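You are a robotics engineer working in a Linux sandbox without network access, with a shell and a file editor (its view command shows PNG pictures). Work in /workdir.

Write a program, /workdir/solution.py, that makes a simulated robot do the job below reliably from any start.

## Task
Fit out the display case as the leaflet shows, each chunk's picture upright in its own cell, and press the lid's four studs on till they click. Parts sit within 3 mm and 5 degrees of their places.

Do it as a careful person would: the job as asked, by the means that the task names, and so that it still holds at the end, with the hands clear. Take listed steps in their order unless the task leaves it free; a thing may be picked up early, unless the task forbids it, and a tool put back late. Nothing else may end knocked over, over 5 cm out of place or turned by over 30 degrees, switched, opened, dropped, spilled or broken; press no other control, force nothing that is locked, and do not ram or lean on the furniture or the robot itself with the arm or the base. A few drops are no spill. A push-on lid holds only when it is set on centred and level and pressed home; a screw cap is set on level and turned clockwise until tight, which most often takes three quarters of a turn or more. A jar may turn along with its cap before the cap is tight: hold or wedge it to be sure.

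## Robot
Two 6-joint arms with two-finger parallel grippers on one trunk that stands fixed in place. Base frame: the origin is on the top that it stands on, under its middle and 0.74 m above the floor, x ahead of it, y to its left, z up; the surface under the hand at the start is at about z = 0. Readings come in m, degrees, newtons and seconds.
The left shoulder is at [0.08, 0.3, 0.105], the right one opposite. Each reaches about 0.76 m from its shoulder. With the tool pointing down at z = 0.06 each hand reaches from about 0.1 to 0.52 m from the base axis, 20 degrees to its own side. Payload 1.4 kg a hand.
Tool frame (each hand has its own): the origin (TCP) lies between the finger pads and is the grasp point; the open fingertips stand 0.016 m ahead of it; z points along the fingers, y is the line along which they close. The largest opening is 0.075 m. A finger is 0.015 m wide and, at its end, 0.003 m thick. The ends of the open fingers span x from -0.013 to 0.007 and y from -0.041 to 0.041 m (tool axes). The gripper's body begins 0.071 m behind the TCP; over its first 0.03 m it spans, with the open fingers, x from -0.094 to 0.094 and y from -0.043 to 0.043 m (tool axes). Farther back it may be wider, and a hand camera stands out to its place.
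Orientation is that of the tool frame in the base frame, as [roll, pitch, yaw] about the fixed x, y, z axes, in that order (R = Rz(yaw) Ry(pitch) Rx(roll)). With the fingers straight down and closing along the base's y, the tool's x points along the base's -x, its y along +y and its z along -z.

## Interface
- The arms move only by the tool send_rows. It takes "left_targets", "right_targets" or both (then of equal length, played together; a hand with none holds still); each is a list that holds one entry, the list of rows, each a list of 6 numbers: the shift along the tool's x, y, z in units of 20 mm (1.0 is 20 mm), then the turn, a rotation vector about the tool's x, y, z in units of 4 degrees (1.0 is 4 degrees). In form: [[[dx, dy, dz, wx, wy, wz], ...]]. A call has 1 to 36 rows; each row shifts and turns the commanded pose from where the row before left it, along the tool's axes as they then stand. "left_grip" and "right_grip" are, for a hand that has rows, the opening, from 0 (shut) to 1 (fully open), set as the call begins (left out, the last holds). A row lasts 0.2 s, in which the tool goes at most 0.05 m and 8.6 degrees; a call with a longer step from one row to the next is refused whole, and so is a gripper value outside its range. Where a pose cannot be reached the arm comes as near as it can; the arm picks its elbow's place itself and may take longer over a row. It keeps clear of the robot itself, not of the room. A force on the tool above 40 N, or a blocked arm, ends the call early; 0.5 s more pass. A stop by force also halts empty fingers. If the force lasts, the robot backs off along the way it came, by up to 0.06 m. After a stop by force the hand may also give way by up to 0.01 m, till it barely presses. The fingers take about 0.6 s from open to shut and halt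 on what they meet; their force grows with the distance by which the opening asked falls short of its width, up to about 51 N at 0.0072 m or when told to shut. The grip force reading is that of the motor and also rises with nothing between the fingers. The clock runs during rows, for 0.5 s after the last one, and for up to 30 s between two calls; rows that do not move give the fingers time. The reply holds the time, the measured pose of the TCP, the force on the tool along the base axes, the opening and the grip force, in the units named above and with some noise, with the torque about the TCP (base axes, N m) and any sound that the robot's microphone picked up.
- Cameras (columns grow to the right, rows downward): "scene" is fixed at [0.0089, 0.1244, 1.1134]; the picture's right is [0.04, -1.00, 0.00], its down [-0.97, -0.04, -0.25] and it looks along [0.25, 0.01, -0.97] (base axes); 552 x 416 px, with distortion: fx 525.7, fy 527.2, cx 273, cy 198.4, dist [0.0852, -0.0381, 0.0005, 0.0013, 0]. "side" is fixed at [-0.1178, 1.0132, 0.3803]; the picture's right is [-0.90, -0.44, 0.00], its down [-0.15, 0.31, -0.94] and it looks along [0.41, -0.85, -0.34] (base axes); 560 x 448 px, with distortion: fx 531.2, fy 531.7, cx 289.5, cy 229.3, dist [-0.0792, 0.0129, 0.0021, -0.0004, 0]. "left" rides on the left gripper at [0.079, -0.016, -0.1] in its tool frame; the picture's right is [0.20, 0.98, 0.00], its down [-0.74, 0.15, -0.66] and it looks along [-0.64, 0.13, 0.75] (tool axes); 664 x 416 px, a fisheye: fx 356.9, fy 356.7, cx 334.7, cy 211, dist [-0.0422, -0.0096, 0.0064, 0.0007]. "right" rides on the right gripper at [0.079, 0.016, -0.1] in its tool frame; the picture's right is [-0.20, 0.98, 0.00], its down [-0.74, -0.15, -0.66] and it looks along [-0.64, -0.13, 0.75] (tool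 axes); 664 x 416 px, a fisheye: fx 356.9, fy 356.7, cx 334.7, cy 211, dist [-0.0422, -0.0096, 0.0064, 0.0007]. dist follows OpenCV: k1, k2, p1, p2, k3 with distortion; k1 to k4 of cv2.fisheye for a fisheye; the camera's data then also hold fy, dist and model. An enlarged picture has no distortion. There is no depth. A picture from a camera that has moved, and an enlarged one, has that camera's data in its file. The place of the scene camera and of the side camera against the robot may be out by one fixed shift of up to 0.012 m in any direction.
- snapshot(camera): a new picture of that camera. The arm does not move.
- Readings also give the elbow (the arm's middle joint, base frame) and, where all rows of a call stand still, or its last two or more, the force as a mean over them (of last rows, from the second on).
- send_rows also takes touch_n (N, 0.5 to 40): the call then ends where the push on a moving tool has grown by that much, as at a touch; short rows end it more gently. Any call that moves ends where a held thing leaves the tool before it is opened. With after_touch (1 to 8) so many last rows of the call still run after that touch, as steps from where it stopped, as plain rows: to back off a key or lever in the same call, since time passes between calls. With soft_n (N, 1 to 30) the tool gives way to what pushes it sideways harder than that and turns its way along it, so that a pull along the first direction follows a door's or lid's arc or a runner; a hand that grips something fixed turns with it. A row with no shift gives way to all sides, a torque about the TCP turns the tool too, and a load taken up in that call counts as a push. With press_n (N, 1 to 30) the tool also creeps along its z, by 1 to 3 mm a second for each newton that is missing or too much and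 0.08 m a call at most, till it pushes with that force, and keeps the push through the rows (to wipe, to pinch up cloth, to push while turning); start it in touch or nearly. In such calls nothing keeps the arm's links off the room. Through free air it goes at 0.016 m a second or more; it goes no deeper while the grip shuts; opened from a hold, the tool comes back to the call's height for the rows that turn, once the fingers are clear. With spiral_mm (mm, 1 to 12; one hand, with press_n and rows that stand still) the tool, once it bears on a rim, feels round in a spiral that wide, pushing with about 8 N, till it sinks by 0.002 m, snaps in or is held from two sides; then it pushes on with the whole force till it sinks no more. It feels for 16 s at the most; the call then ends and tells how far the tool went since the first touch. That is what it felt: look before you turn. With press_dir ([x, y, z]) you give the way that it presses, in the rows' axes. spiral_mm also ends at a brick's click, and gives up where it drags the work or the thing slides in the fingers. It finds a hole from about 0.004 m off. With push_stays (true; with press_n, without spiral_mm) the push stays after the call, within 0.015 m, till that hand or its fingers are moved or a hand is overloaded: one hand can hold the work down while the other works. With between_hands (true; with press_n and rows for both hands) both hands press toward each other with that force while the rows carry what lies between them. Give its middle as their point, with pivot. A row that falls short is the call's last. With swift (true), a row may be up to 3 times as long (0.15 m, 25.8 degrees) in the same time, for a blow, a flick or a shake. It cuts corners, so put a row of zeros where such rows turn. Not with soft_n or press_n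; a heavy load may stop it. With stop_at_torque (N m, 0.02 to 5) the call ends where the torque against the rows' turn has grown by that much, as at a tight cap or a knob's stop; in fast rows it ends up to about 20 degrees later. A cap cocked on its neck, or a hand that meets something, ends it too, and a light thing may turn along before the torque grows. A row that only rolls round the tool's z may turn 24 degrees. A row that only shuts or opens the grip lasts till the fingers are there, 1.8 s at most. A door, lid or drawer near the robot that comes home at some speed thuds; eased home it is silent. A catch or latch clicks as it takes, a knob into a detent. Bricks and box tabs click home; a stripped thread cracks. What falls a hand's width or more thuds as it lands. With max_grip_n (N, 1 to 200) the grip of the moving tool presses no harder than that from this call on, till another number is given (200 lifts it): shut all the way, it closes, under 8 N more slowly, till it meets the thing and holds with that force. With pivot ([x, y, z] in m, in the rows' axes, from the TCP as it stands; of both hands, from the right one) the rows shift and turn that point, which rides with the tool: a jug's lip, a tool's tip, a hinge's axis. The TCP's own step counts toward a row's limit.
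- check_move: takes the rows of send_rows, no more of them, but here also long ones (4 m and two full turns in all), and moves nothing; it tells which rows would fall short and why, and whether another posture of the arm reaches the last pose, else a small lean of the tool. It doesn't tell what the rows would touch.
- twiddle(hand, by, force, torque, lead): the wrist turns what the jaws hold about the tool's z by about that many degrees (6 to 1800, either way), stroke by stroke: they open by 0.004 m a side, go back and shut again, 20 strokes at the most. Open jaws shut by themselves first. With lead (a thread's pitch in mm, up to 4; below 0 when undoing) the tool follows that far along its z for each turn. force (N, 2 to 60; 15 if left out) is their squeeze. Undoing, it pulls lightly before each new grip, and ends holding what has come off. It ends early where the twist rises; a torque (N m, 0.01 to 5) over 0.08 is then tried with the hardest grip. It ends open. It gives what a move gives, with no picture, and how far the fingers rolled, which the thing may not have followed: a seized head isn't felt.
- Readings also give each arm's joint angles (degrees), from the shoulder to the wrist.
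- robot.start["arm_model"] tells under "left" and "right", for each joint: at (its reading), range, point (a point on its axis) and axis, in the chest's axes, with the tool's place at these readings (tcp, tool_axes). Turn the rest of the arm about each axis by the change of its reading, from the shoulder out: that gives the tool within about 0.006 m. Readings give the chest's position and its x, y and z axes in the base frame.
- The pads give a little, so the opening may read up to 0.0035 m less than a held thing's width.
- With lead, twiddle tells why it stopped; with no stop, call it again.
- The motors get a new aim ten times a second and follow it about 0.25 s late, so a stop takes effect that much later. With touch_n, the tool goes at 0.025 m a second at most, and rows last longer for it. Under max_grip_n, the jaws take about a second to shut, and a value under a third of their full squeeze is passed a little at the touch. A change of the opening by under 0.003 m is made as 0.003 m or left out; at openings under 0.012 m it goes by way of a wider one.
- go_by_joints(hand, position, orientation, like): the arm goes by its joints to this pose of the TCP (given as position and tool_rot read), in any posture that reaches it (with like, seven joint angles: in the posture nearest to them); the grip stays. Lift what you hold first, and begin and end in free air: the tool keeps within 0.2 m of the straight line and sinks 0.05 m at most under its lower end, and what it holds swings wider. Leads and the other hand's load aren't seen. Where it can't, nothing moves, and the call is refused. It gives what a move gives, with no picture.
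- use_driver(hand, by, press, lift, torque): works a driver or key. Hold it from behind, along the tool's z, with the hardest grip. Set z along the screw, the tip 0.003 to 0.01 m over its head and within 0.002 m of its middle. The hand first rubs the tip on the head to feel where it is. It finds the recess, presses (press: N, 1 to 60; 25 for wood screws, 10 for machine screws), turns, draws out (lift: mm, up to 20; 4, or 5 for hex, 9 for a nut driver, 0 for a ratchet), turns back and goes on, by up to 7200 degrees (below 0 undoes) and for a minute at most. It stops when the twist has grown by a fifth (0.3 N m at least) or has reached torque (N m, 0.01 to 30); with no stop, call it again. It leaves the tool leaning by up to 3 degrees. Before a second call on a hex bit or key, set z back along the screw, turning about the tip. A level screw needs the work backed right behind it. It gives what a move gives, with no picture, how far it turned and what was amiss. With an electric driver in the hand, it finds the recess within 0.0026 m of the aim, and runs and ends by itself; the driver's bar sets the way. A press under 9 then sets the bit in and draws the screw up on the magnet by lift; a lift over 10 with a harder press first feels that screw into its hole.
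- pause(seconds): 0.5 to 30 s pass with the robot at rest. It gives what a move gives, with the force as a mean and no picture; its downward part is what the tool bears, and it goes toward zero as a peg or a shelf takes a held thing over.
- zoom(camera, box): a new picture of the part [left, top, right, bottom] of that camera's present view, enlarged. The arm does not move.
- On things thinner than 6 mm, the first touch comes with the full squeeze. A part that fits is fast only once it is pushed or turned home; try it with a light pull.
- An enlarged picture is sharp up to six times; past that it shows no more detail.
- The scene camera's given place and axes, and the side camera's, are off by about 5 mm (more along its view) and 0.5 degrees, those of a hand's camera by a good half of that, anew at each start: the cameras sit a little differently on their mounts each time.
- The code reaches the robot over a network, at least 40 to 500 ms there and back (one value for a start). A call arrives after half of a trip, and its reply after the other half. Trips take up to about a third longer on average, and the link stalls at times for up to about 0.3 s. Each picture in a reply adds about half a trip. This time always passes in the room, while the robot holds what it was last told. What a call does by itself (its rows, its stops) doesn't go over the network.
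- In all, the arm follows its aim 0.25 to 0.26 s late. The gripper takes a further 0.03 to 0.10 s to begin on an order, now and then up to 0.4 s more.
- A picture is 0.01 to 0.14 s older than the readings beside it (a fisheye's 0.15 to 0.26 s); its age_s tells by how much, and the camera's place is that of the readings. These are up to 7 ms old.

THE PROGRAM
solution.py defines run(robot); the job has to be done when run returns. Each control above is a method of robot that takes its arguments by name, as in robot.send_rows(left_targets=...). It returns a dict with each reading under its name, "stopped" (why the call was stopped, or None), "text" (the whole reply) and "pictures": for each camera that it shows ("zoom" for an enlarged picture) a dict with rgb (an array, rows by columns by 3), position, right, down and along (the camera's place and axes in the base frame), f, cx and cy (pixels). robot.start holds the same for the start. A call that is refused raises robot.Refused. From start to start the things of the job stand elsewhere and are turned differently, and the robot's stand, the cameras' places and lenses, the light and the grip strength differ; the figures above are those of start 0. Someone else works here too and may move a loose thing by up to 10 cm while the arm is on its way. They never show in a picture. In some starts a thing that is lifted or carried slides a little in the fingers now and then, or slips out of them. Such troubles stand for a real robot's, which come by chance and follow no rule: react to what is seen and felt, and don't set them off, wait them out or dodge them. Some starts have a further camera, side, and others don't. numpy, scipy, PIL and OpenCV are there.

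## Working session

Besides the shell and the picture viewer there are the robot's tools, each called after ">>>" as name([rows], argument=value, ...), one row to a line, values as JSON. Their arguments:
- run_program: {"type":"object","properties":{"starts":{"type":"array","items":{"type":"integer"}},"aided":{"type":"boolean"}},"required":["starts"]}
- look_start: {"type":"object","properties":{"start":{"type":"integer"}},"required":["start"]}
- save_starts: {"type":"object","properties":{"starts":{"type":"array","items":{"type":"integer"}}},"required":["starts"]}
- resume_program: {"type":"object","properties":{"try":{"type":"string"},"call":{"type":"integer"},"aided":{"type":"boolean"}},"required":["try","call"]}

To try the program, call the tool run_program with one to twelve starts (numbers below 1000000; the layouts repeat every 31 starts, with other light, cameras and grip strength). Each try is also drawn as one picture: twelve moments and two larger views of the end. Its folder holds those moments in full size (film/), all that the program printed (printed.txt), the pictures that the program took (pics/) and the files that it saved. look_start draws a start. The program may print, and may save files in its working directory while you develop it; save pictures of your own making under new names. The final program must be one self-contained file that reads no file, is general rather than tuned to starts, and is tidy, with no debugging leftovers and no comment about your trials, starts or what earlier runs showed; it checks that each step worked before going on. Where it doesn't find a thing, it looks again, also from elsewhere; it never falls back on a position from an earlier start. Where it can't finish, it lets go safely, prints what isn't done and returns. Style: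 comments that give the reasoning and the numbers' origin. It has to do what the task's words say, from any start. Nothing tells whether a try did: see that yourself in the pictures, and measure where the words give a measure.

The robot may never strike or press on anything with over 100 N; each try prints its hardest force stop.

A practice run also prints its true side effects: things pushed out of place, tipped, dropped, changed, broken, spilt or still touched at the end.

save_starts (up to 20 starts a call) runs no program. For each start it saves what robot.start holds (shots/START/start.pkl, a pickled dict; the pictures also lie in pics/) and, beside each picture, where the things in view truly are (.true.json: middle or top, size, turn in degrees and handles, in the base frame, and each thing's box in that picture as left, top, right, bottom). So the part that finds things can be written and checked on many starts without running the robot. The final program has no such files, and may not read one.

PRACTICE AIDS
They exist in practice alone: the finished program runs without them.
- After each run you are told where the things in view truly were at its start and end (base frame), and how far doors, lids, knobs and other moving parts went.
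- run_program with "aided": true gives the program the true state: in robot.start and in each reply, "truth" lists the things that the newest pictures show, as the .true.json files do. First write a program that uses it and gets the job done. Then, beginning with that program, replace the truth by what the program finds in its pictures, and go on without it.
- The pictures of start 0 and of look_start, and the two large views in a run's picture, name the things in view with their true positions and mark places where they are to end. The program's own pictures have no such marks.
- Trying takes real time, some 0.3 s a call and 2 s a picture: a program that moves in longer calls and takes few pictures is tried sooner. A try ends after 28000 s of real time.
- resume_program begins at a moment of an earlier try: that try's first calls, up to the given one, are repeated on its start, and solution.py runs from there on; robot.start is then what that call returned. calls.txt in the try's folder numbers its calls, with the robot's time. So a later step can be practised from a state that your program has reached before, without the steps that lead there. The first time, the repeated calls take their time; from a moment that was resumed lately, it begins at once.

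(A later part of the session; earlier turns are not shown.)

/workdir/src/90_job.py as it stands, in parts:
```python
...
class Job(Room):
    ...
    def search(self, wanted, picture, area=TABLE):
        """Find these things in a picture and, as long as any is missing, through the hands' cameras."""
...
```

```bash
cd /workdir && cat src/70_room.py src/60_belief.py
```

```text
# ---------------------------------------------------------------- the room: looking, and keeping clear

class Thing(Frame):
    """A thing on the table. How it is searched for: stencil, the height and reach of that, the grid's
    pitch, the turns to try, and the share of its outline that must show for it to count as seen."""

    stencil, level, reach, pitch, yaws, enough = None, 0.0, 0.2, 5 * MM, (0.0,), 0.55
    vague = 1.2         # how far off the stencil's best place may be, in pitches
    least = 20          # with fewer edge points, a find may be a stretch of some other thing
    leeway = 0.0        # how much less of its outline will do where it is expected
    lie = upright = None
    favour = 0.05       # the lead in that share that it is given for being upright
    handled = False     # once it has been handled, it may lie in any way and on anything

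    def __init__(self, belief, name, shape):
        super().__init__(belief, belief, np.eye(4), np.eye(6))
        self.name, self.shape, self.known, self.in_doubt = name, shape, False, False

    def rest_at(self, T, shift, angle, lie=None):
        """Believe it to rest at about T. If that is on the mat, its height and lean are certain."""
        if lie:
            self.lie, self.shape = lie, lie.shape
        height, lean = 0.2 * MM, 0.001
        if carry(T, self.shape.corners)[:, 2].min() > MM or np.abs(T[2, :3]).max() < np.cos(DEG):
            across = np.sqrt(self.shape.radius ** 2 - (self.shape.high - self.shape.middle) ** 2)
            height, lean = 5 * MM, np.minimum(8 * MM / across, (3 if self.lie is self.upright else 10) * DEG)
        self.reset(self.belief, T, in_own_axes(T, spread([shift, shift, height], [0, 0, angle])) + spread(0, lean))

    def guesses(self, picture, area):
        return sweep(picture, self.stencil, self.level, self.reach, self.pitch, self.yaws, area)

    def homes(self):
        """Poses in or on other things where it may have stayed."""
        return []

    def could_be(self, picture, T, share, others):
        """Whether it may truly lie at T, among these other solids, if that share of its outline shows there."""
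        return True

    def confirm(self, picture):
        """Settle what its outline leaves open."""

    def surroundings(self):
        return self.T[:2, 3] + np.array([[-1], [1]]) * (0.15 + self.reach)


class Case(Thing):
    stencil, level, yaws, least = staticmethod(case_stencil), RIM, np.arange(0, 180, 4) * DEG, 120
    enough, leeway = 0.5, 0.15      # glare on the lid may wash out all but its outer edges

    def guesses(self, picture, area):
        """From above it looks the same either way round, so its front is taken to face as it did."""
        return [T if T[:3, 0] @ self.T[:3, 0] > 0 else T @ HALF_TURN for T in super().guesses(picture, area)]

    def homes(self):
        return [self.T] * self.known

    def could_be(self, picture, T, share, others):
        """With its dividers in, it fits fairly well one cell further along, too; a move takes better proof than that."""
        return not self.known or share > 0.75 or length(apart(self.T, T)[:2]) < 0.03


class Rack(Thing):
    stencil, level, pitch, yaws, enough = staticmethod(rack_stencil), 0.0325, 4 * MM, np.arange(0, 360, 5) * DEG, 0.5
    least = 60

    def guesses(self, picture, area):
        """But for the long divider's ends, it looks the same the other way round."""
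        for T in super().guesses(picture, area):
            yield from (T, T @ standing(0, RACK_SEATS[3][1, 3], np.pi))


class Pin(Thing):
    least = 10


class Leaflet(Thing):
    stencil, reach, yaws, enough, vague = staticmethod(leaflet_stencil), 0.25, np.arange(-40, 41, 2) * DEG, 0.52, 4
    least = 60

    def guesses(self, picture, area):
        """The foot of the back wall looks much the same, but has no mat beyond its ends."""
        back = mat_bounds(picture)[1, 0]
        return [T for T in super().guesses(picture, area) if T[0, 3] < back - 0.05]


# The robot's own fixed parts: each arm's foot plate with the space over it that the robot refuses
# to enter, each arm's column, and the camera mast between them.
FEET = [base * [1, 1, 0] for base in BASES.values()]
FIXTURES = [(Shape([(box((-40, 40), (-102, 102), (0, 4)), HIDING), (box((-27, 27), (-95, 95), (0, 45)), HIDING),
                    (column(0.036, 0, 0.06), HIDING), (column(0.056, 0.06, 0.145), HIDING)]), pose(foot)) for foot in FEET]
FIXTURES += [(Shape([(column(0.052, 0, 0.06), HIDING)]), np.eye(4))]
PLATES = Shape([(box((-35, 35), (-100, 100), (0, 2)) + foot, STEEL) for foot in FEET] +
               [(column(0.036, 0, 0.1) + foot, HIDING) for foot in FEET],
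               [loop(rectangle(0.035, 0.1, 2 * MM) + foot, 4 * MM) for foot in FEET])
MAST = Shape([(box((-250, 35), (-32, 32), (0, 800)), HIDING)]), np.eye(4)       # it leans back within this
FOLDED = np.array([-55, 146, 25, 0, 0]) * DEG       # all joints but the swing: low and short, so it hides little


def lookouts():
    """Postures from which a hand's camera overlooks the table, either aslant or straight down."""
    postures = []
    for reach in 0.18, 0.27, 0.36:
        q = joints_for("left", pose(BASES["left"] + [reach, 0, 0.03], about(1, np.pi)))
        for swing, wrist in itertools.product(range(-130, 131, 13), [(0, 0), (0, 90), (0, -90), (-30, 90), (30, -90)]):
            postures.append(np.r_[swing * DEG, q[1:4], np.radians(wrist)])
    return np.array(postures)


LOOKOUTS = lookouts()


def way_points(side, ends):
    """Postures by which a way between these two may lead: each of them lifted or folded, and others scattered between
    them, both as they come and drawn in, with the hand hanging down."""
    rng = np.random.default_rng(0)
    scattered = ends[0] + np.outer(np.clip(rng.uniform(-0.2, 1.2, 300), 0, 1), ends[1] - ends[0])
    scattered[::3, 1:4] = LOOKOUTS[rng.integers(len(LOOKOUTS), size=100), 1:4]
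    scattered += rng.standard_normal((300, 6)) * rng.uniform(0.1, 0.9, (300, 1)) * [0.4, 0.4, 0.4, 0.4, 0.2, 0.8]
    lifted = joints_for(side, shifted(tool_pose(side, ends), 0.04 * UP))
    q = np.vstack([lifted, np.c_[ends[:, 0], [FOLDED] * 2], scattered])
    return q[((q > LOWEST + 0.04) & (q < HIGHEST - 0.04)).all(1) & (q[:, 2] > 0.5)]


class Room:
    def __init__(self, robot):
        self.robot, self.belief = robot, Belief()
        self.arms = [Arm(robot, side, self.belief) for side in BASES]
        self.lenses = {name: Picture(robot.start["pictures"][name], name) for name in ("scene", *BASES)}
        self.cameras = {arm.side: arm.camera for arm in self.arms}
        self.cameras["scene"] = Frame(self.belief, self.belief, self.lenses["scene"].T, spread([0.007, 0.007, 0.01], 0.6 * DEG))
        self.things, self.mat = [], None

    # ---- pictures

    def picture(self, camera, box=None):
        if box is None:
            result = Picture(self.robot.snapshot(camera=camera)["pictures"][camera], camera)
        else:
            result = Picture(self.robot.zoom(camera=camera, box=[int(v) for v in box])["pictures"]["zoom"], camera)
        result.T = self.cameras[camera].T
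        trace("picture", result)
        return result

    def close_up(self, camera, points):
        """A picture enlarged to these points of the room, as far as they are in view."""
        lens = self.lenses[camera]
        uv = lens.project(carry(inverse(self.cameras[camera].T), points)).reshape(-1, 2)
        size = np.array([lens.width, lens.height])
        low, high = np.clip(uv.min(0) - 12, 0, size), np.clip(uv.max(0) + 12, 0, size)
        return self.picture(camera, np.r_[low, high] if (high - low > 20).all() else None)

    def sharp_scene(self):
        whole = self.picture("scene")
        size = np.array([whole.width, whole.height])
        boxes = [np.r_[np.maximum(size * cell // 3 - 6, 0), np.minimum(size * (cell + 1) // 3 + 6, size)]
                 for cell in np.array(list(np.ndindex(3, 3)))]
        return mosaic(whole, [self.picture("scene", box) for box in boxes])

    def calibrate_camera(self, arm):
        """Find how a hand's camera sits from where it sees the open fingers."""
        guess, J = self.belief.between(arm.camera, arm)
        fit = fit_edges(self.lenses[arm.side], FingerOutline(arm.gap), guess, J @ self.belief.cov @ J.T)
        if fit.share > 0.4:
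            self.belief.learn(J, fit, spread(0.15 * MM, 0.15 * DEG))

    def calibrate_scene_camera(self, picture):
        """Find how it sits from where it sees the arms' foot plates. If it stands low, half a degree of
        tilt would misplace the wall at the far end of the mat by several centimetres."""
        guess, J = self.belief.between(self.cameras["scene"], self.belief)
        arms = [solid for arm in self.arms for solid in arm.solids()]
        fit = fit_edges(picture, PLATES, guess, J @ self.belief.cov @ J.T, lambda T: [(shape, T @ at) for shape, at in arms])
        trace("plates", fit.share, fit.count, as_six(inverse(guess) @ fit.T) / U_)
        if fit.share > 0.5 and fit.count > 25:
            self.belief.learn(J, fit, spread(0.7 * MM, 0.15 * DEG))
        picture.T = self.cameras["scene"].T

    # ---- measuring and finding

    def solids(self, without=(), arms=()):
        return (FIXTURES + [(thing.shape, thing.T) for thing in self.things if thing.known and thing not in without] +
                [solid for arm in arms for solid in arm.solids()])

    def hidden(self, camera, points, solids):
        view = inverse(self.cameras[camera].T)
        X = carry(view, points)
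        return cast([(shape, view @ T) for shape, T in solids], unit(X))[0] < np.linalg.norm(X, axis=1)

    def hand_of(self, frame):
        while frame is not self.belief and frame not in self.arms:
            frame = frame.parent
        return frame

    def fit(self, thing, picture, cov):
        """Fit a thing about where it is believed to be. What stands or rides with it shifts along with it."""
        view = inverse(self.cameras[picture.camera].T)
        guess = view @ thing.T
        along = [other for other in self.things
                 if other.known and other is not thing and self.hand_of(other) is self.hand_of(thing)]
        fixed = [(shape, view @ T) for shape, T in self.solids(along + [thing], self.arms * picture.shows_arms)]
        along = [(other.shape, inverse(thing.T) @ other.T) for other in along]
        fit = thing.shape.fit(picture, guess, cov + spread(0.05 * MM, 0.02 * DEG),
                              lambda T: fixed + [(shape, T @ offset) for shape, offset in along])
        trace("fit", thing, [picture], guess, cov, fit, fixed + [(shape, fit.T @ offset) for shape, offset in along])
        return fit

    def doubt(self, thing, fit, picture):
        """The error that a fit has however good it looks. Blur and my sizes misplace an edge a little,
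        which in a small thing makes a large error of distance and tilt."""
        eye = inverse(fit.T)[:3, 3] - thing.shape.middle
        share = 0.001 + (0.05 * MM + thing.shape.smear * length(eye) / picture.focal[0]) / thing.shape.high[0]
        return spread(0.1 * MM, share * np.array([2, 2, 0.5])) + np.pad(np.outer(eye, eye) * share ** 2, (0, 3))

    def measure(self, thing, picture, *slacks):
        """Refine a thing's pose from a picture; False if it is not seen. It may have moved by the first slack or,
        if that gives no good fit, by the next; the arm may then also be further off than was thought."""
        camera, tried = self.cameras[picture.camera], []
        _, J = self.belief.between(camera, thing)
        arms = [arm for arm in self.arms if (arm is camera.parent) != (arm is self.hand_of(thing))]
        astray = sum(J[:, arm.span][:, :6] @ J[:, arm.span][:, :6].T for arm in arms)
        for k, slack in enumerate(slacks):
            fit = self.fit(thing, picture, 2 * J @ self.belief.cov @ J.T + slack + astray * ((0.2 + 0.6 * k) * DEG) ** 2)
            needed = max(tried[0][2].count if tried else 0, 1)      # a wider fit must not win by hiding its edges
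            tried.append((fit.share * min(fit.count / needed, fit.count >= thing.least / 2) - 0.07 * k, k, fit))
            if max(tried)[0] > thing.enough + 0.2:
                break
        share, k, fit = max(tried)
        if share < thing.enough - thing.leeway:
            return False
        doubt = self.doubt(thing, fit, picture)
        self.belief.loosen(thing, slacks[k])
        for arm, angle in itertools.product(arms, (0.1, 0.2, 0.3, 0.5)):
            if self.belief.surprise(J, fit, doubt) > 3.5:
                trace("surprise", self.belief.surprise(J, fit, doubt))
                arm.loosen(angle * DEG)
        trace("measured", self, thing, camera, fit, doubt)
        self.belief.learn(J, fit, doubt)
        return True

    def let_down(self, thing, shape, T):
        """The pose in which a thing of this shape, let down level from over T, comes to rest on what is under it."""
        middle, level = carry(T, shape.middle) * [1, 1, 0], np.arange(0, 0.06, 0.5 * MM)
        foot = (shape.spread_points(0.85) - shape.middle) @ T[:3, :3].T * [1, 1, 0]
        columns, heights = middle + foot[:, None] + level[:, None] * UP, np.zeros(len(foot))
        for other, place in self.solids([thing])[len(FIXTURES):]:
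            heights = np.maximum(heights, (level * (other.clearance(place, columns) <= 0)).max(1))
        steepest = 0.6 if shape.radius > 0.05 else 0
        *slope, height = linprog([0, 0, 1], -(foot + UP), -heights, bounds=[(-steepest, steepest)] * 2 + [(0, 1)]).x
        return pose(middle + height * UP, turn(np.arctan([slope[1], -slope[0], 0]))) @ shifted(T, -middle)

    def rests(self, thing, shape, T, eye):
        """A thing that seems to lie on the mat at T may also lie nearer to the eye, on top of something."""
        sight, rests = eye - carry(T, shape.middle), [T]
        for height in 0, RIM:
            for _ in range(2):
                rest = self.let_down(thing, shape, shifted(T, sight * [1, 1, 0] * height / sight[2]))
                height = (carry(rest, shape.middle) - carry(T, shape.middle))[2]
            if all(np.abs(rest - earlier).max() > 0.006 for earlier in rests):
                rests.append(rest)
        core, others = shape.spread_points(0.6), self.solids([thing])[len(FIXTURES):]
        return [rest for rest in rests if all(other.clearance(place, carry(rest, core)).min() > -MM for other, place in others)]

    def on_mat(self, T):
        return ((T[:2, 3] > self.mat[0]) & (T[:2, 3] < self.mat[1] + 0.03)).all()

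    def guesses(self, thing, picture, area):
        """Where a picture may show a thing: each time a picture to judge by, a pose, a lie and how vague the turn is."""

        def enlarged(T):
            if not thing.handled or picture.camera != "scene":
                return picture
            return self.close_up("scene", carry(T, thing.shape.corners)[:, None] + box((-30, 30), (-30, 30), (0, 20)))

        def best(count, spots, others):         # leaving out what is just a detail of one of the others
            behind = ((T, picture.on_level(picture.pixel([T[:3, 3] + thing.level * UP]), 5 * MM)) for T in spots)
            return itertools.islice((T for T, point in behind if self.on_mat(T) and not self.hidden(picture.camera, point, others)[0]), count)

        narrow, small = min(thing.reach, np.ptp(thing.shape.corners[:, 1])) < 0.05, thing.shape.radius < 0.05
        others = self.solids([thing], self.arms * picture.shows_arms)
        for T in [*thing.homes(), *best(2 if thing.handled else 6, thing.guesses(picture, area), others if narrow else [])]:
            yield enlarged(T), T, thing.upright, 3 * DEG
        if thing.handled:
            parts = self.solids([other for other in self.things if other is thing or not other.lie], self.arms)
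            for spot in best(3, thing.fallen_spots(picture, area), parts if small else []):
                view = enlarged(spot)
                for T, lie, vague in thing.lies_at(spot):
                    yield from ((view, rest, lie, vague) for rest in self.rests(thing, lie.shape, T, picture.T[:3, 3]))

    def choose(self, thing, guesses):
        """Believe a thing to lie as in that of these guesses which fits its picture best; False if none fits."""
        before, tried = (thing.parent, thing.local, thing.lie, thing.shape, self.belief.cov.copy()), []
        for picture, guess, lie, vague in guesses:
            camera = self.cameras[picture.camera]
            thing.rest_at(guess, 0.1, 1.0, lie)
            G, J = self.belief.between(camera, thing)
            ray = unit(inverse(G)[:3, 3])       # the guess tells the direction in which it lies, and its turn
            told = np.pad(np.eye(3) - np.outer(ray, ray), (0, 3)) / (thing.vague * thing.pitch) ** 2
            told[3:, 3:] = np.outer(guess[2, :3], guess[2, :3]) / vague ** 2
            fit = self.fit(thing, picture, np.linalg.inv(np.linalg.inv(J @ self.belief.cov @ J.T) + told))
            picture.T, T = camera.T, camera.T @ fit.T
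            fits = fit.share >= thing.enough and fit.count >= thing.least
            if fits and self.on_mat(T) and thing.could_be(picture, T, fit.share, self.solids([thing])[len(FIXTURES):]):
                merit = fit.count / (fit.count / fit.share + 2 * thing.least * thing.handled)      # a few points prove little
                tried.append((merit + thing.favour * (lie is thing.upright), len(tried), picture, guess, lie, J, fit))
            else:
                tried.append((0, len(tried)))
            if len(tried) % 2 == 0 and max(tried)[0] > thing.enough + thing.favour + 0.15 and not thing.handled:
                break
        if not tried or not max(tried)[0]:
            thing.parent, thing.local, thing.lie, thing.shape, self.belief.cov = before
            return False
        _, _, picture, guess, lie, J, fit = max(tried)
        thing.rest_at(guess, 0.1, 1.0, lie)
        self.belief.learn(J, fit, self.doubt(thing, fit, picture))
        thing.known, thing.in_doubt, picture.T = True, thing.handled, self.cameras[picture.camera].T
        thing.confirm(picture)
        trace("found", self, thing)
        return True

    def find(self, thing, picture, area=TABLE):
        """Search a picture for a thing that lies somewhere on the table."""
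        picture.T = self.cameras[picture.camera].T
        return self.choose(thing, list(self.guesses(thing, picture, area)))

    # ---- keeping clear

    def clearance(self, arm, q, gap, load=None, without=(), beside=None):
        """For each row of joint angles, the least distance of the arm from anything else. load is (thing, its pose
        in the hand); the things in without do not count; beside lists solids to go by instead of the other arm's."""
        balls = hand_balls(arm.side, gap)
        if load:
            thing, held = load
            points = np.vstack([thing.shape.corners[::1 + len(thing.shape.corners) // 24], thing.shape.edges[::5, :3]])
            balls = np.vstack([balls, np.c_[carry(held, points), np.zeros(len(points))]])
            without = [*without, thing]
        T = tool_pose(arm.side, q)
        hand = balls[:, :3] @ T[:, :3, :3].transpose(0, 2, 1) + T[:, None, :3, 3]
        limbs, thickness = limb_balls(arm.side, q)
        points, radii = np.concatenate([hand, limbs[:, 3:]], 1), np.r_[balls[:, 3], thickness[3:]]
        # The table, and the walls that stand along the mat's far and right edges.
        room = np.minimum(points[..., 2], np.minimum(self.mat[1, 0] - points[..., 0], points[..., 1] - self.mat[0, 1]) - 0.01)
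        for shape, place in [MAST] + self.solids(without) + (self.other(arm).solids() if beside is None else beside):
            room = np.minimum(room, shape.clearance(place, points) - shape.berth)
        own = np.linalg.norm(hand[:, :, None] - limbs[:, None, :5], axis=3) - thickness[:5] - balls[:, 3:]
        return np.minimum((room - radii).min(1), own.min((1, 2)) - 0.01)

    def route(self, arm, goal, gap):
        """A clear path of joint angles: straight if that will do, else a short one by way of other postures (A* search)."""
        load, ends = arm.load and (arm.load, arm.load.local), np.array([arm.joints, goal])
        room = self.clearance(arm, ends, gap, load)

        def clear(q):       # two centimetres of room, but near either end no more than there is at that end
            needed = np.minimum(0.02, (room - 2 * MM + 0.03 * np.abs(q[:, None] - ends).max(2)).min(1))
            return self.clearance(arm, q, gap, load) >= needed

        stops = way_points(arm.side, ends)
        stops = np.vstack([ends, stops[clear(stops)]])
        legs = np.linalg.norm(stops[:, None] - stops, axis=2)
        paths, untried = {0: ends[:0]}, np.full(legs.shape, np.inf)     # untried: the length of the path that a leg would end
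        untried[0, 1:] = legs[0, 1:]
        for _ in range(1500):
            a, b = np.unravel_index((untried + 1.4 * legs[1]).argmin(), legs.shape)
            so_far, untried[a, b] = untried[a, b], np.inf
            if np.isinf(so_far):
                break
            leg = np.linspace(stops[a], stops[b], int(np.abs(stops[b] - stops[a]).max() / (3 * DEG)) + 3)
            if clear(leg[::4]).all() and clear(leg).all():
                paths[b], untried[b] = np.vstack([paths[a], leg]), so_far + legs[b]
                untried[:, list(paths)] = np.inf
            if 1 in paths:
                return paths[1]
        arm.shunned.append(goal)
        raise Setback(f"no clear way for the {arm.side} arm")

    def other(self, arm):
        return self.arms[arm is self.arms[0]]

    def make_way(self, arm, goal):
        """Have the other arm folded away, well clear of where this one is to go."""
        other, there = self.other(arm), arm.solids(goal)
        folded = np.abs(other.q[1:] - FOLDED).max() < 0.2
        in_the_way = self.clearance(other, other.joints[None], other.gap, beside=there)[0] < 0.03
        if not other.load and (in_the_way or not folded):
            try:
                self.park(other, clear_of=there)
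            except Setback:         # it may be hemmed in until this one has left
                if in_the_way:
                    arm.shunned.append(goal)
                    raise

    def may_go(self, arm, *poses):
        try:
            self.make_way(arm, joints_for(arm.side, poses[0]))
        except Setback:
            return False
        return arm.allows(*poses)

    def travel(self, arm, goal, gap=None):
        self.make_way(arm, goal)
        arm.follow(self.route(arm, goal, max(arm.gap, gap or 0)), gap=gap)

    def park(self, arm, keep_in_view=None, clear_of=()):
        """Fold an arm away, swung to where it hides the fewest of these points from the scene camera."""
        outward = np.sign(BASES[arm.side][1])
        postures = np.array([np.r_[swing * outward * DEG, FOLDED] for swing in (10, 0, -15, 25, 40, -35, 70, 100, 130)])
        room = self.clearance(arm, postures, arm.gap, beside=[*self.other(arm).solids(), *clear_of])
        postures = postures[room >= min(0.03, room.max())]
        if keep_in_view is not None:
            postures = sorted(postures, key=lambda q: self.hidden("scene", keep_in_view, arm.solids(q)).sum())
        for posture in postures:
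            if np.abs(arm.joints - posture).max() < 0.1:
                return
            with contextlib.suppress(Setback):
                return arm.follow(self.route(arm, posture, arm.gap))
        raise Setback(f"no room to fold the {arm.side} arm")

    def look_from_elsewhere(self, points, facing=None):
        """Bring a hand's camera to where it sees most of these points (of faces with these normals).
        Gives its picture and which points it shows; no picture if none can be seen."""
        views = []
        for arm in self.arms:       # the other arm will make way only if its hand is empty
            postures = LOOKOUTS[self.clearance(arm, LOOKOUTS, arm.gap, beside=None if self.other(arm).load else []) > 0.025]
            lens, hand = self.lenses[arm.side], [(hand_shape(WIDEST), inverse(arm.camera.local))]
            pixels = lens.grid(8)       # to show whole, a small part must lie some 24 pixels clear of the fingers
            free = np.isinf(cast(hand, lens.rays(pixels.reshape(-1, 2)))[0]).reshape(pixels.shape[:2])
            free = cv2.erode(np.uint8(free), np.ones((7, 7))).T
            for q, T in zip(postures, tool_pose(arm.side, postures) @ arm.camera.local):
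                X, toward = carry(inverse(T), points), unit(T[:3, 3] - points)
                uv, distance = lens.project(X), np.linalg.norm(X, axis=1)
                square = (toward * (UP if facing is None else facing)).sum(1)
                shows = lens.inside(uv, 30) & (square > 0.4) & (distance < 0.42)
                shows[shows] = free[tuple(np.int32(uv[shows].T / 8))]
                views.append(((shows * (1 + square - distance)).sum(), arm, q, shows))
        for worth, arm, q, shows in sorted(views, key=lambda view: -view[0])[:5]:
            if worth > 0:
                with contextlib.suppress(Setback):
                    self.travel(arm, q, None if arm.load else WIDEST)
                    return self.picture(arm.side), shows
        return None, None

    def overview(self):
        """A sharp picture of the whole table, put together from two postures of the arms so that they hide little."""
        first = self.sharp_scene()
        if self.mat is None:
            self.mat = mat_bounds(first)
        arms = [solid for arm in self.arms for solid in arm.solids()]
        points, _, shows = from_above(first, 0, 0.02, self.mat)
        unseen = points[shows][self.hidden("scene", points[shows], arms)]
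        for arm in self.arms:
            self.park(arm, unseen)
        second = self.sharp_scene()
        pixels = first.grid(8)
        ground = first.on_level(pixels.reshape(-1, 2), 0)
        covered = self.hidden("scene", ground, [solid for arm in self.arms for solid in arm.solids()])
        covered = cv2.dilate(np.float32(covered).reshape(pixels.shape[:2]), np.ones((5, 5)))
        covered *= ~self.hidden("scene", ground, arms).reshape(covered.shape)
        blend = cv2.resize(cv2.blur(covered, (3, 3)), (first.width, first.height))[..., None]
        second.rgb, second.shows_arms = second.rgb + blend * (first.rgb - second.rgb), False
        trace("overview", self, second)
        return second


# ---------------------------------------------------------------- what is believed about the room

class Belief:
    """One Kalman filter over all that is uncertain: the cameras' seats, the errors of the arms'
    readings and the things' poses. A picture of one thing so improves the aim at all others.
    It also serves as the room's own frame."""

    def __init__(self):
        self.cov, self.members = np.zeros((0, 0)), []

    def admit(self, member, cov):
        member.span = slice(len(self.cov), len(self.cov) + len(cov))
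        self.cov = np.pad(self.cov, (0, len(cov)))
        self.members.append(member)
        self.loosen(member, cov)

    def loosen(self, member, cov, keep=1.0):
        """Keep that share of what was known of a member, and add this much uncertainty."""
        keep = np.ones(len(cov)) * keep
        self.cov[member.span] *= keep[:, None]
        self.cov[:, member.span] *= keep
        self.cov[member.span, member.span] += cov

    def locate(self):
        return np.eye(4), np.zeros((6, len(self.cov)))

    def between(self, a, b):
        """Pose of b in the frame of a, and how it changes with the filter's state."""
        (A, Ja), (B, Jb) = a.locate(), b.locate()
        G = inverse(A) @ B
        return G, Jb - adjoint(inverse(G)) @ Ja

    def surprise(self, J, fit, floor):
        """By how many standard deviations a fit would shift the belief."""
        own = J @ self.cov @ J.T
        pull = np.linalg.solve(np.eye(6) + fit.information @ (own + floor), fit.pull)
        return np.sqrt(abs(pull @ own @ pull))

    def learn(self, J, fit, floor):
        """Take in a fit; floor is the error that the models and lenses leave however good it looks."""
        damping = np.linalg.inv(np.eye(6) + fit.information @ (J @ self.cov @ J.T + floor))
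        gain = self.cov @ J.T @ damping
        change = gain @ fit.pull
        self.cov = self.cov - gain @ fit.information @ J @ self.cov
        self.cov = (self.cov + self.cov.T) / 2
        for member in self.members:
            member.correct(change[member.span])


class Frame:
    """A roughly known pose that rides on a parent: the room, a hand or another thing."""

    def __init__(self, belief, parent, local, cov):
        self.belief, self.parent, self.local = belief, parent, local
        belief.admit(self, cov)

    @property
    def T(self):
        return self.locate()[0]

    def locate(self):
        T, J = self.parent.locate()
        J = adjoint(inverse(self.local)) @ J
        J[:, self.span] += np.eye(6)
        return T @ self.local, J

    def correct(self, change):
        self.local = self.local @ nudge(change)

    def loosen(self, shift, angle):
        self.belief.loosen(self, spread(shift, angle))

    def assume(self, frame, T, shift, angle):
        """Take it as known, to within so much, that it lies at pose T in another frame."""
        (believed, J), information = self.belief.between(frame, self), np.linalg.inv(spread(shift, angle))
        self.belief.learn(J, Fit(T, None, information, information @ as_six(inverse(believed) @ T)), 0)

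    def reset(self, parent, local, cov):
        self.parent, self.local = parent, local
        self.belief.loosen(self, cov, keep=0.0)

    def ride_on(self, parent):
        self.local, J = self.belief.between(parent, self)
        self.parent = parent
        change = np.eye(len(self.belief.cov))
        change[self.span] = J
        self.belief.cov = change @ self.belief.cov @ change.T
```

```bash
cd /workdir && grep -n "class Lid" -A48 src/40_models.py; grep -n "def brass_like" -A8 src/*.py; grep -n "def spread_points" -A10 src/30_shapes.py; grep -n "def resting" -A6 src/30_shapes.py; grep -n "^PIN_TOP\|^RIM\|LID_THICKNESS.*=\|^FLOOR\|^STUD\|^LID\|^LUMP" src/40_models.py
```

```text
102:class Lid(Shape):
103-    """The clear sheet with its knob. The sheet hides nothing; it makes what lies behind it paler and bluer."""
104-
105-    HAZE = np.array([0.06, 0.15, 0.10])
106-
107-    def __init__(self):
108-        sheet = box((-149, 149), (-75, 75), (0, 4)), SHEET
109-        self.sheet, self.knob = Shape([sheet]), Turned([(7.7, 4), (10.7, 11), (10.7, 23)])
110-        super().__init__([sheet, (box((-9, 9), (-9, 9), (4, 23)), BRASS)], [loop(rectangle(0.149, 0.075, LID_THICKNESS))])
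111-
112-    def cast(self, T, rays):
113-        return self.knob.cast(T, rays)
114-
115-    def outline(self, picture, T, others):
116-        edges, outward = self.edges.copy(), np.cross(self.edges[:, 3:], UP)
117-        edges[((inverse(T)[:3, 3] - edges[:, :3]) * outward).sum(1) > 0, 2] = 0     # near sides end at their foot
118-        X, uv, normal = edge_pixels(picture, T, edges)
119-        out = picture.project(carry(T, edges[:, :3] + MM * outward)) - uv
120-        normal *= -np.sign((out * normal).sum(1, keepdims=True))
121-        distance, behind, _ = cast([(self, T)] + list(others), unit(X))
122-        keep = picture.inside(uv) & (distance > np.linalg.norm(X, axis=1)) & (behind == MAT)
123-        for side in -4, 4:
124-            keep &= cast(others, picture.rays(uv + side * normal))[1] == MAT
125-        sheet = edges[keep, :3], normal[keep], np.tile(self.HAZE, (keep.sum(), 1))
126-        return tuple(map(np.vstack, zip(sheet, self.knob.outline(picture, T, [*others, (self.sheet, T)]))))
127-
128-
129-SYMBOL_Y, BAR_Y = 1.8, -10.6        # mm; a chunk's picture is a symbol with a bar under it
130-
131-
132-def ring(n, radii):
133-    angles, r = np.arange(n) * 2 * np.pi / n, np.resize(radii, n)
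134-    return np.c_[r * np.sin(angles), SYMBOL_Y + r * np.cos(angles)]
135-
136-
137-def mirrored(half):
138-    return np.vstack([half, np.array(half)[::-1] * [-1, 1]])
139-
140-
141-# Each chunk's paint and the outline of its symbol (mm; +y is up in its picture), in the
142-# leaflet's order: back row from left to right, then front row, as seen from the nameplate.
143-CHUNKS = {
144-    "red": ((185, 45, 35), mirrored([(0, 6.2), (1.3, 9.1), (5, 10.3), (8.4, 8.8), (9.9, 5.4), (8.3, 1.6),
145-                                     (1.7, -4.4), (0, -7)])),
146-    "yellow": ((205, 160, 28), ring(22, [9.4, 6])),
147-    "blue": ((40, 72, 140), mirrored([(0, 8.1), (2.5, 1.2), (3.9, 1.2), (6.3, 8.7), (8.4, 2.2), (9.7, 0.4),
148-                                      (9.6, -4.5)])),
149-    "pink": ((225, 125, 145), ring(32, [8.6])),
150-    "green": ((42, 103, 42), ring(50, [9.7, 9.4, 8.8, 7.7, 6.4, 5, 6.4, 7.7, 8.8, 9.4])),
src/45_find.py:59:def brass_like(tints):
src/45_find.py-60-    return np.clip((-0.38 - tints[..., 1]) / 0.25, 0, 1) * (np.abs(tints[..., 0] - 0.15) < 0.35)
src/45_find.py-61-
src/45_find.py-62-
src/45_find.py-63-def pale(tints):
src/45_find.py-64-    return np.clip((tints[..., 2] - 4.5) / 0.3, 0, 1) * (1 - mat_like(tints))
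src/45_find.py-65-
src/45_find.py-66-
src/45_find.py-67-def within(x, y, half_x, half_y):
50:    def spread_points(self, share, pitch=0.012):
51-        """Points all through the shape's bounding box, shrunk to that share of its size."""
52-        axes = (np.linspace(low, high, int((high - low) / pitch) + 2) for low, high in zip(self.low, self.high))
53-        return self.middle + share * (block(*axes) - self.middle)
54-
55-    def resting(self, R):
56-        """Its pose when it is turned by R and touches the ground, with its middle over the origin."""
57-        T = pose(-R @ self.middle, R)
58-        return shifted(T, -carry(T, self.corners)[:, 2].min() * UP)
59-
60-    def cast(self, T, rays):
55:    def resting(self, R):
56-        """Its pose when it is turned by R and touches the ground, with its middle over the origin."""
57-        T = pose(-R @ self.middle, R)
58-        return shifted(T, -carry(T, self.corners)[:, 2].min() * UP)
59-
60-    def cast(self, T, rays):
61-        """Distance, material and face normal that rays from the camera meet; T is the shape's pose there."""
5:RIM, FLOOR, PIN_TOP = 35.5 * MM, 7.5 * MM, 47 * MM
9:DIVIDER_HEIGHT, CHUNK_HEIGHT, LID_THICKNESS = 28 * MM, 19 * MM, 4 * MM
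263:LID = Lid()
266:STUD, PIN = Turned([(8, 0), (8, 13), (5, 16)]), Turned([(2.5, 0), (2.5, 10), (1.7, 11.5)])
267:LUMP = Turned([(16.5, 0), (16.5, 19)], STONE, 1.3 * MM)        # a chunk whose picture does not show
```

```bash
cd /workdir && python - <<'E'
import glob,re,numpy as np
out=[]
for f in glob.glob('runs/05[0-3]_*/log.txt'):
    L=[l for l in open(f) if ' send ' in l or 'at grasp' in l or ' plan ' in l]
    name=''
    for i,l in enumerate(L):
        if ' plan ' in l: name=l.split('plan')[1].split(' at')[0]
        if 'at grasp' in l and i+2<len(L):
            m=re.search(r'F \[([^\]]*)\]',L[i+2])
            if m: out.append((float(m.group(1).split(',')[2]),name,f.split('/')[1]))
out.sort(); print(len(out)); print(out[:14]); print(np.percentile([o[0] for o in out],[1,10,50,90,99]))
E
```

```text
581
[(-7.58, ' lid', '053_start120'), (-3.81, ' lid', '053_start119'), (-3.8, ' lid', '053_start115'), (-3.78, ' lid', '053_start118'), (-3.73, ' lid', '053_start119'), (-3.7, ' lid', '053_start121'), (-3.69, ' lid', '053_start119'), (-3.68, ' lid', '053_start116'), (-3.67, ' lid', '052_start104'), (-3.66, ' lid', '052_start97'), (-3.66, ' lid', '053_start115'), (-3.66, ' lid', '053_start118'), (-3.65, ' lid', '053_start115'), (-3.64, ' lid', '053_start114')]
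[-3.692 -3.37  -1.03  -0.65   0.074]
```

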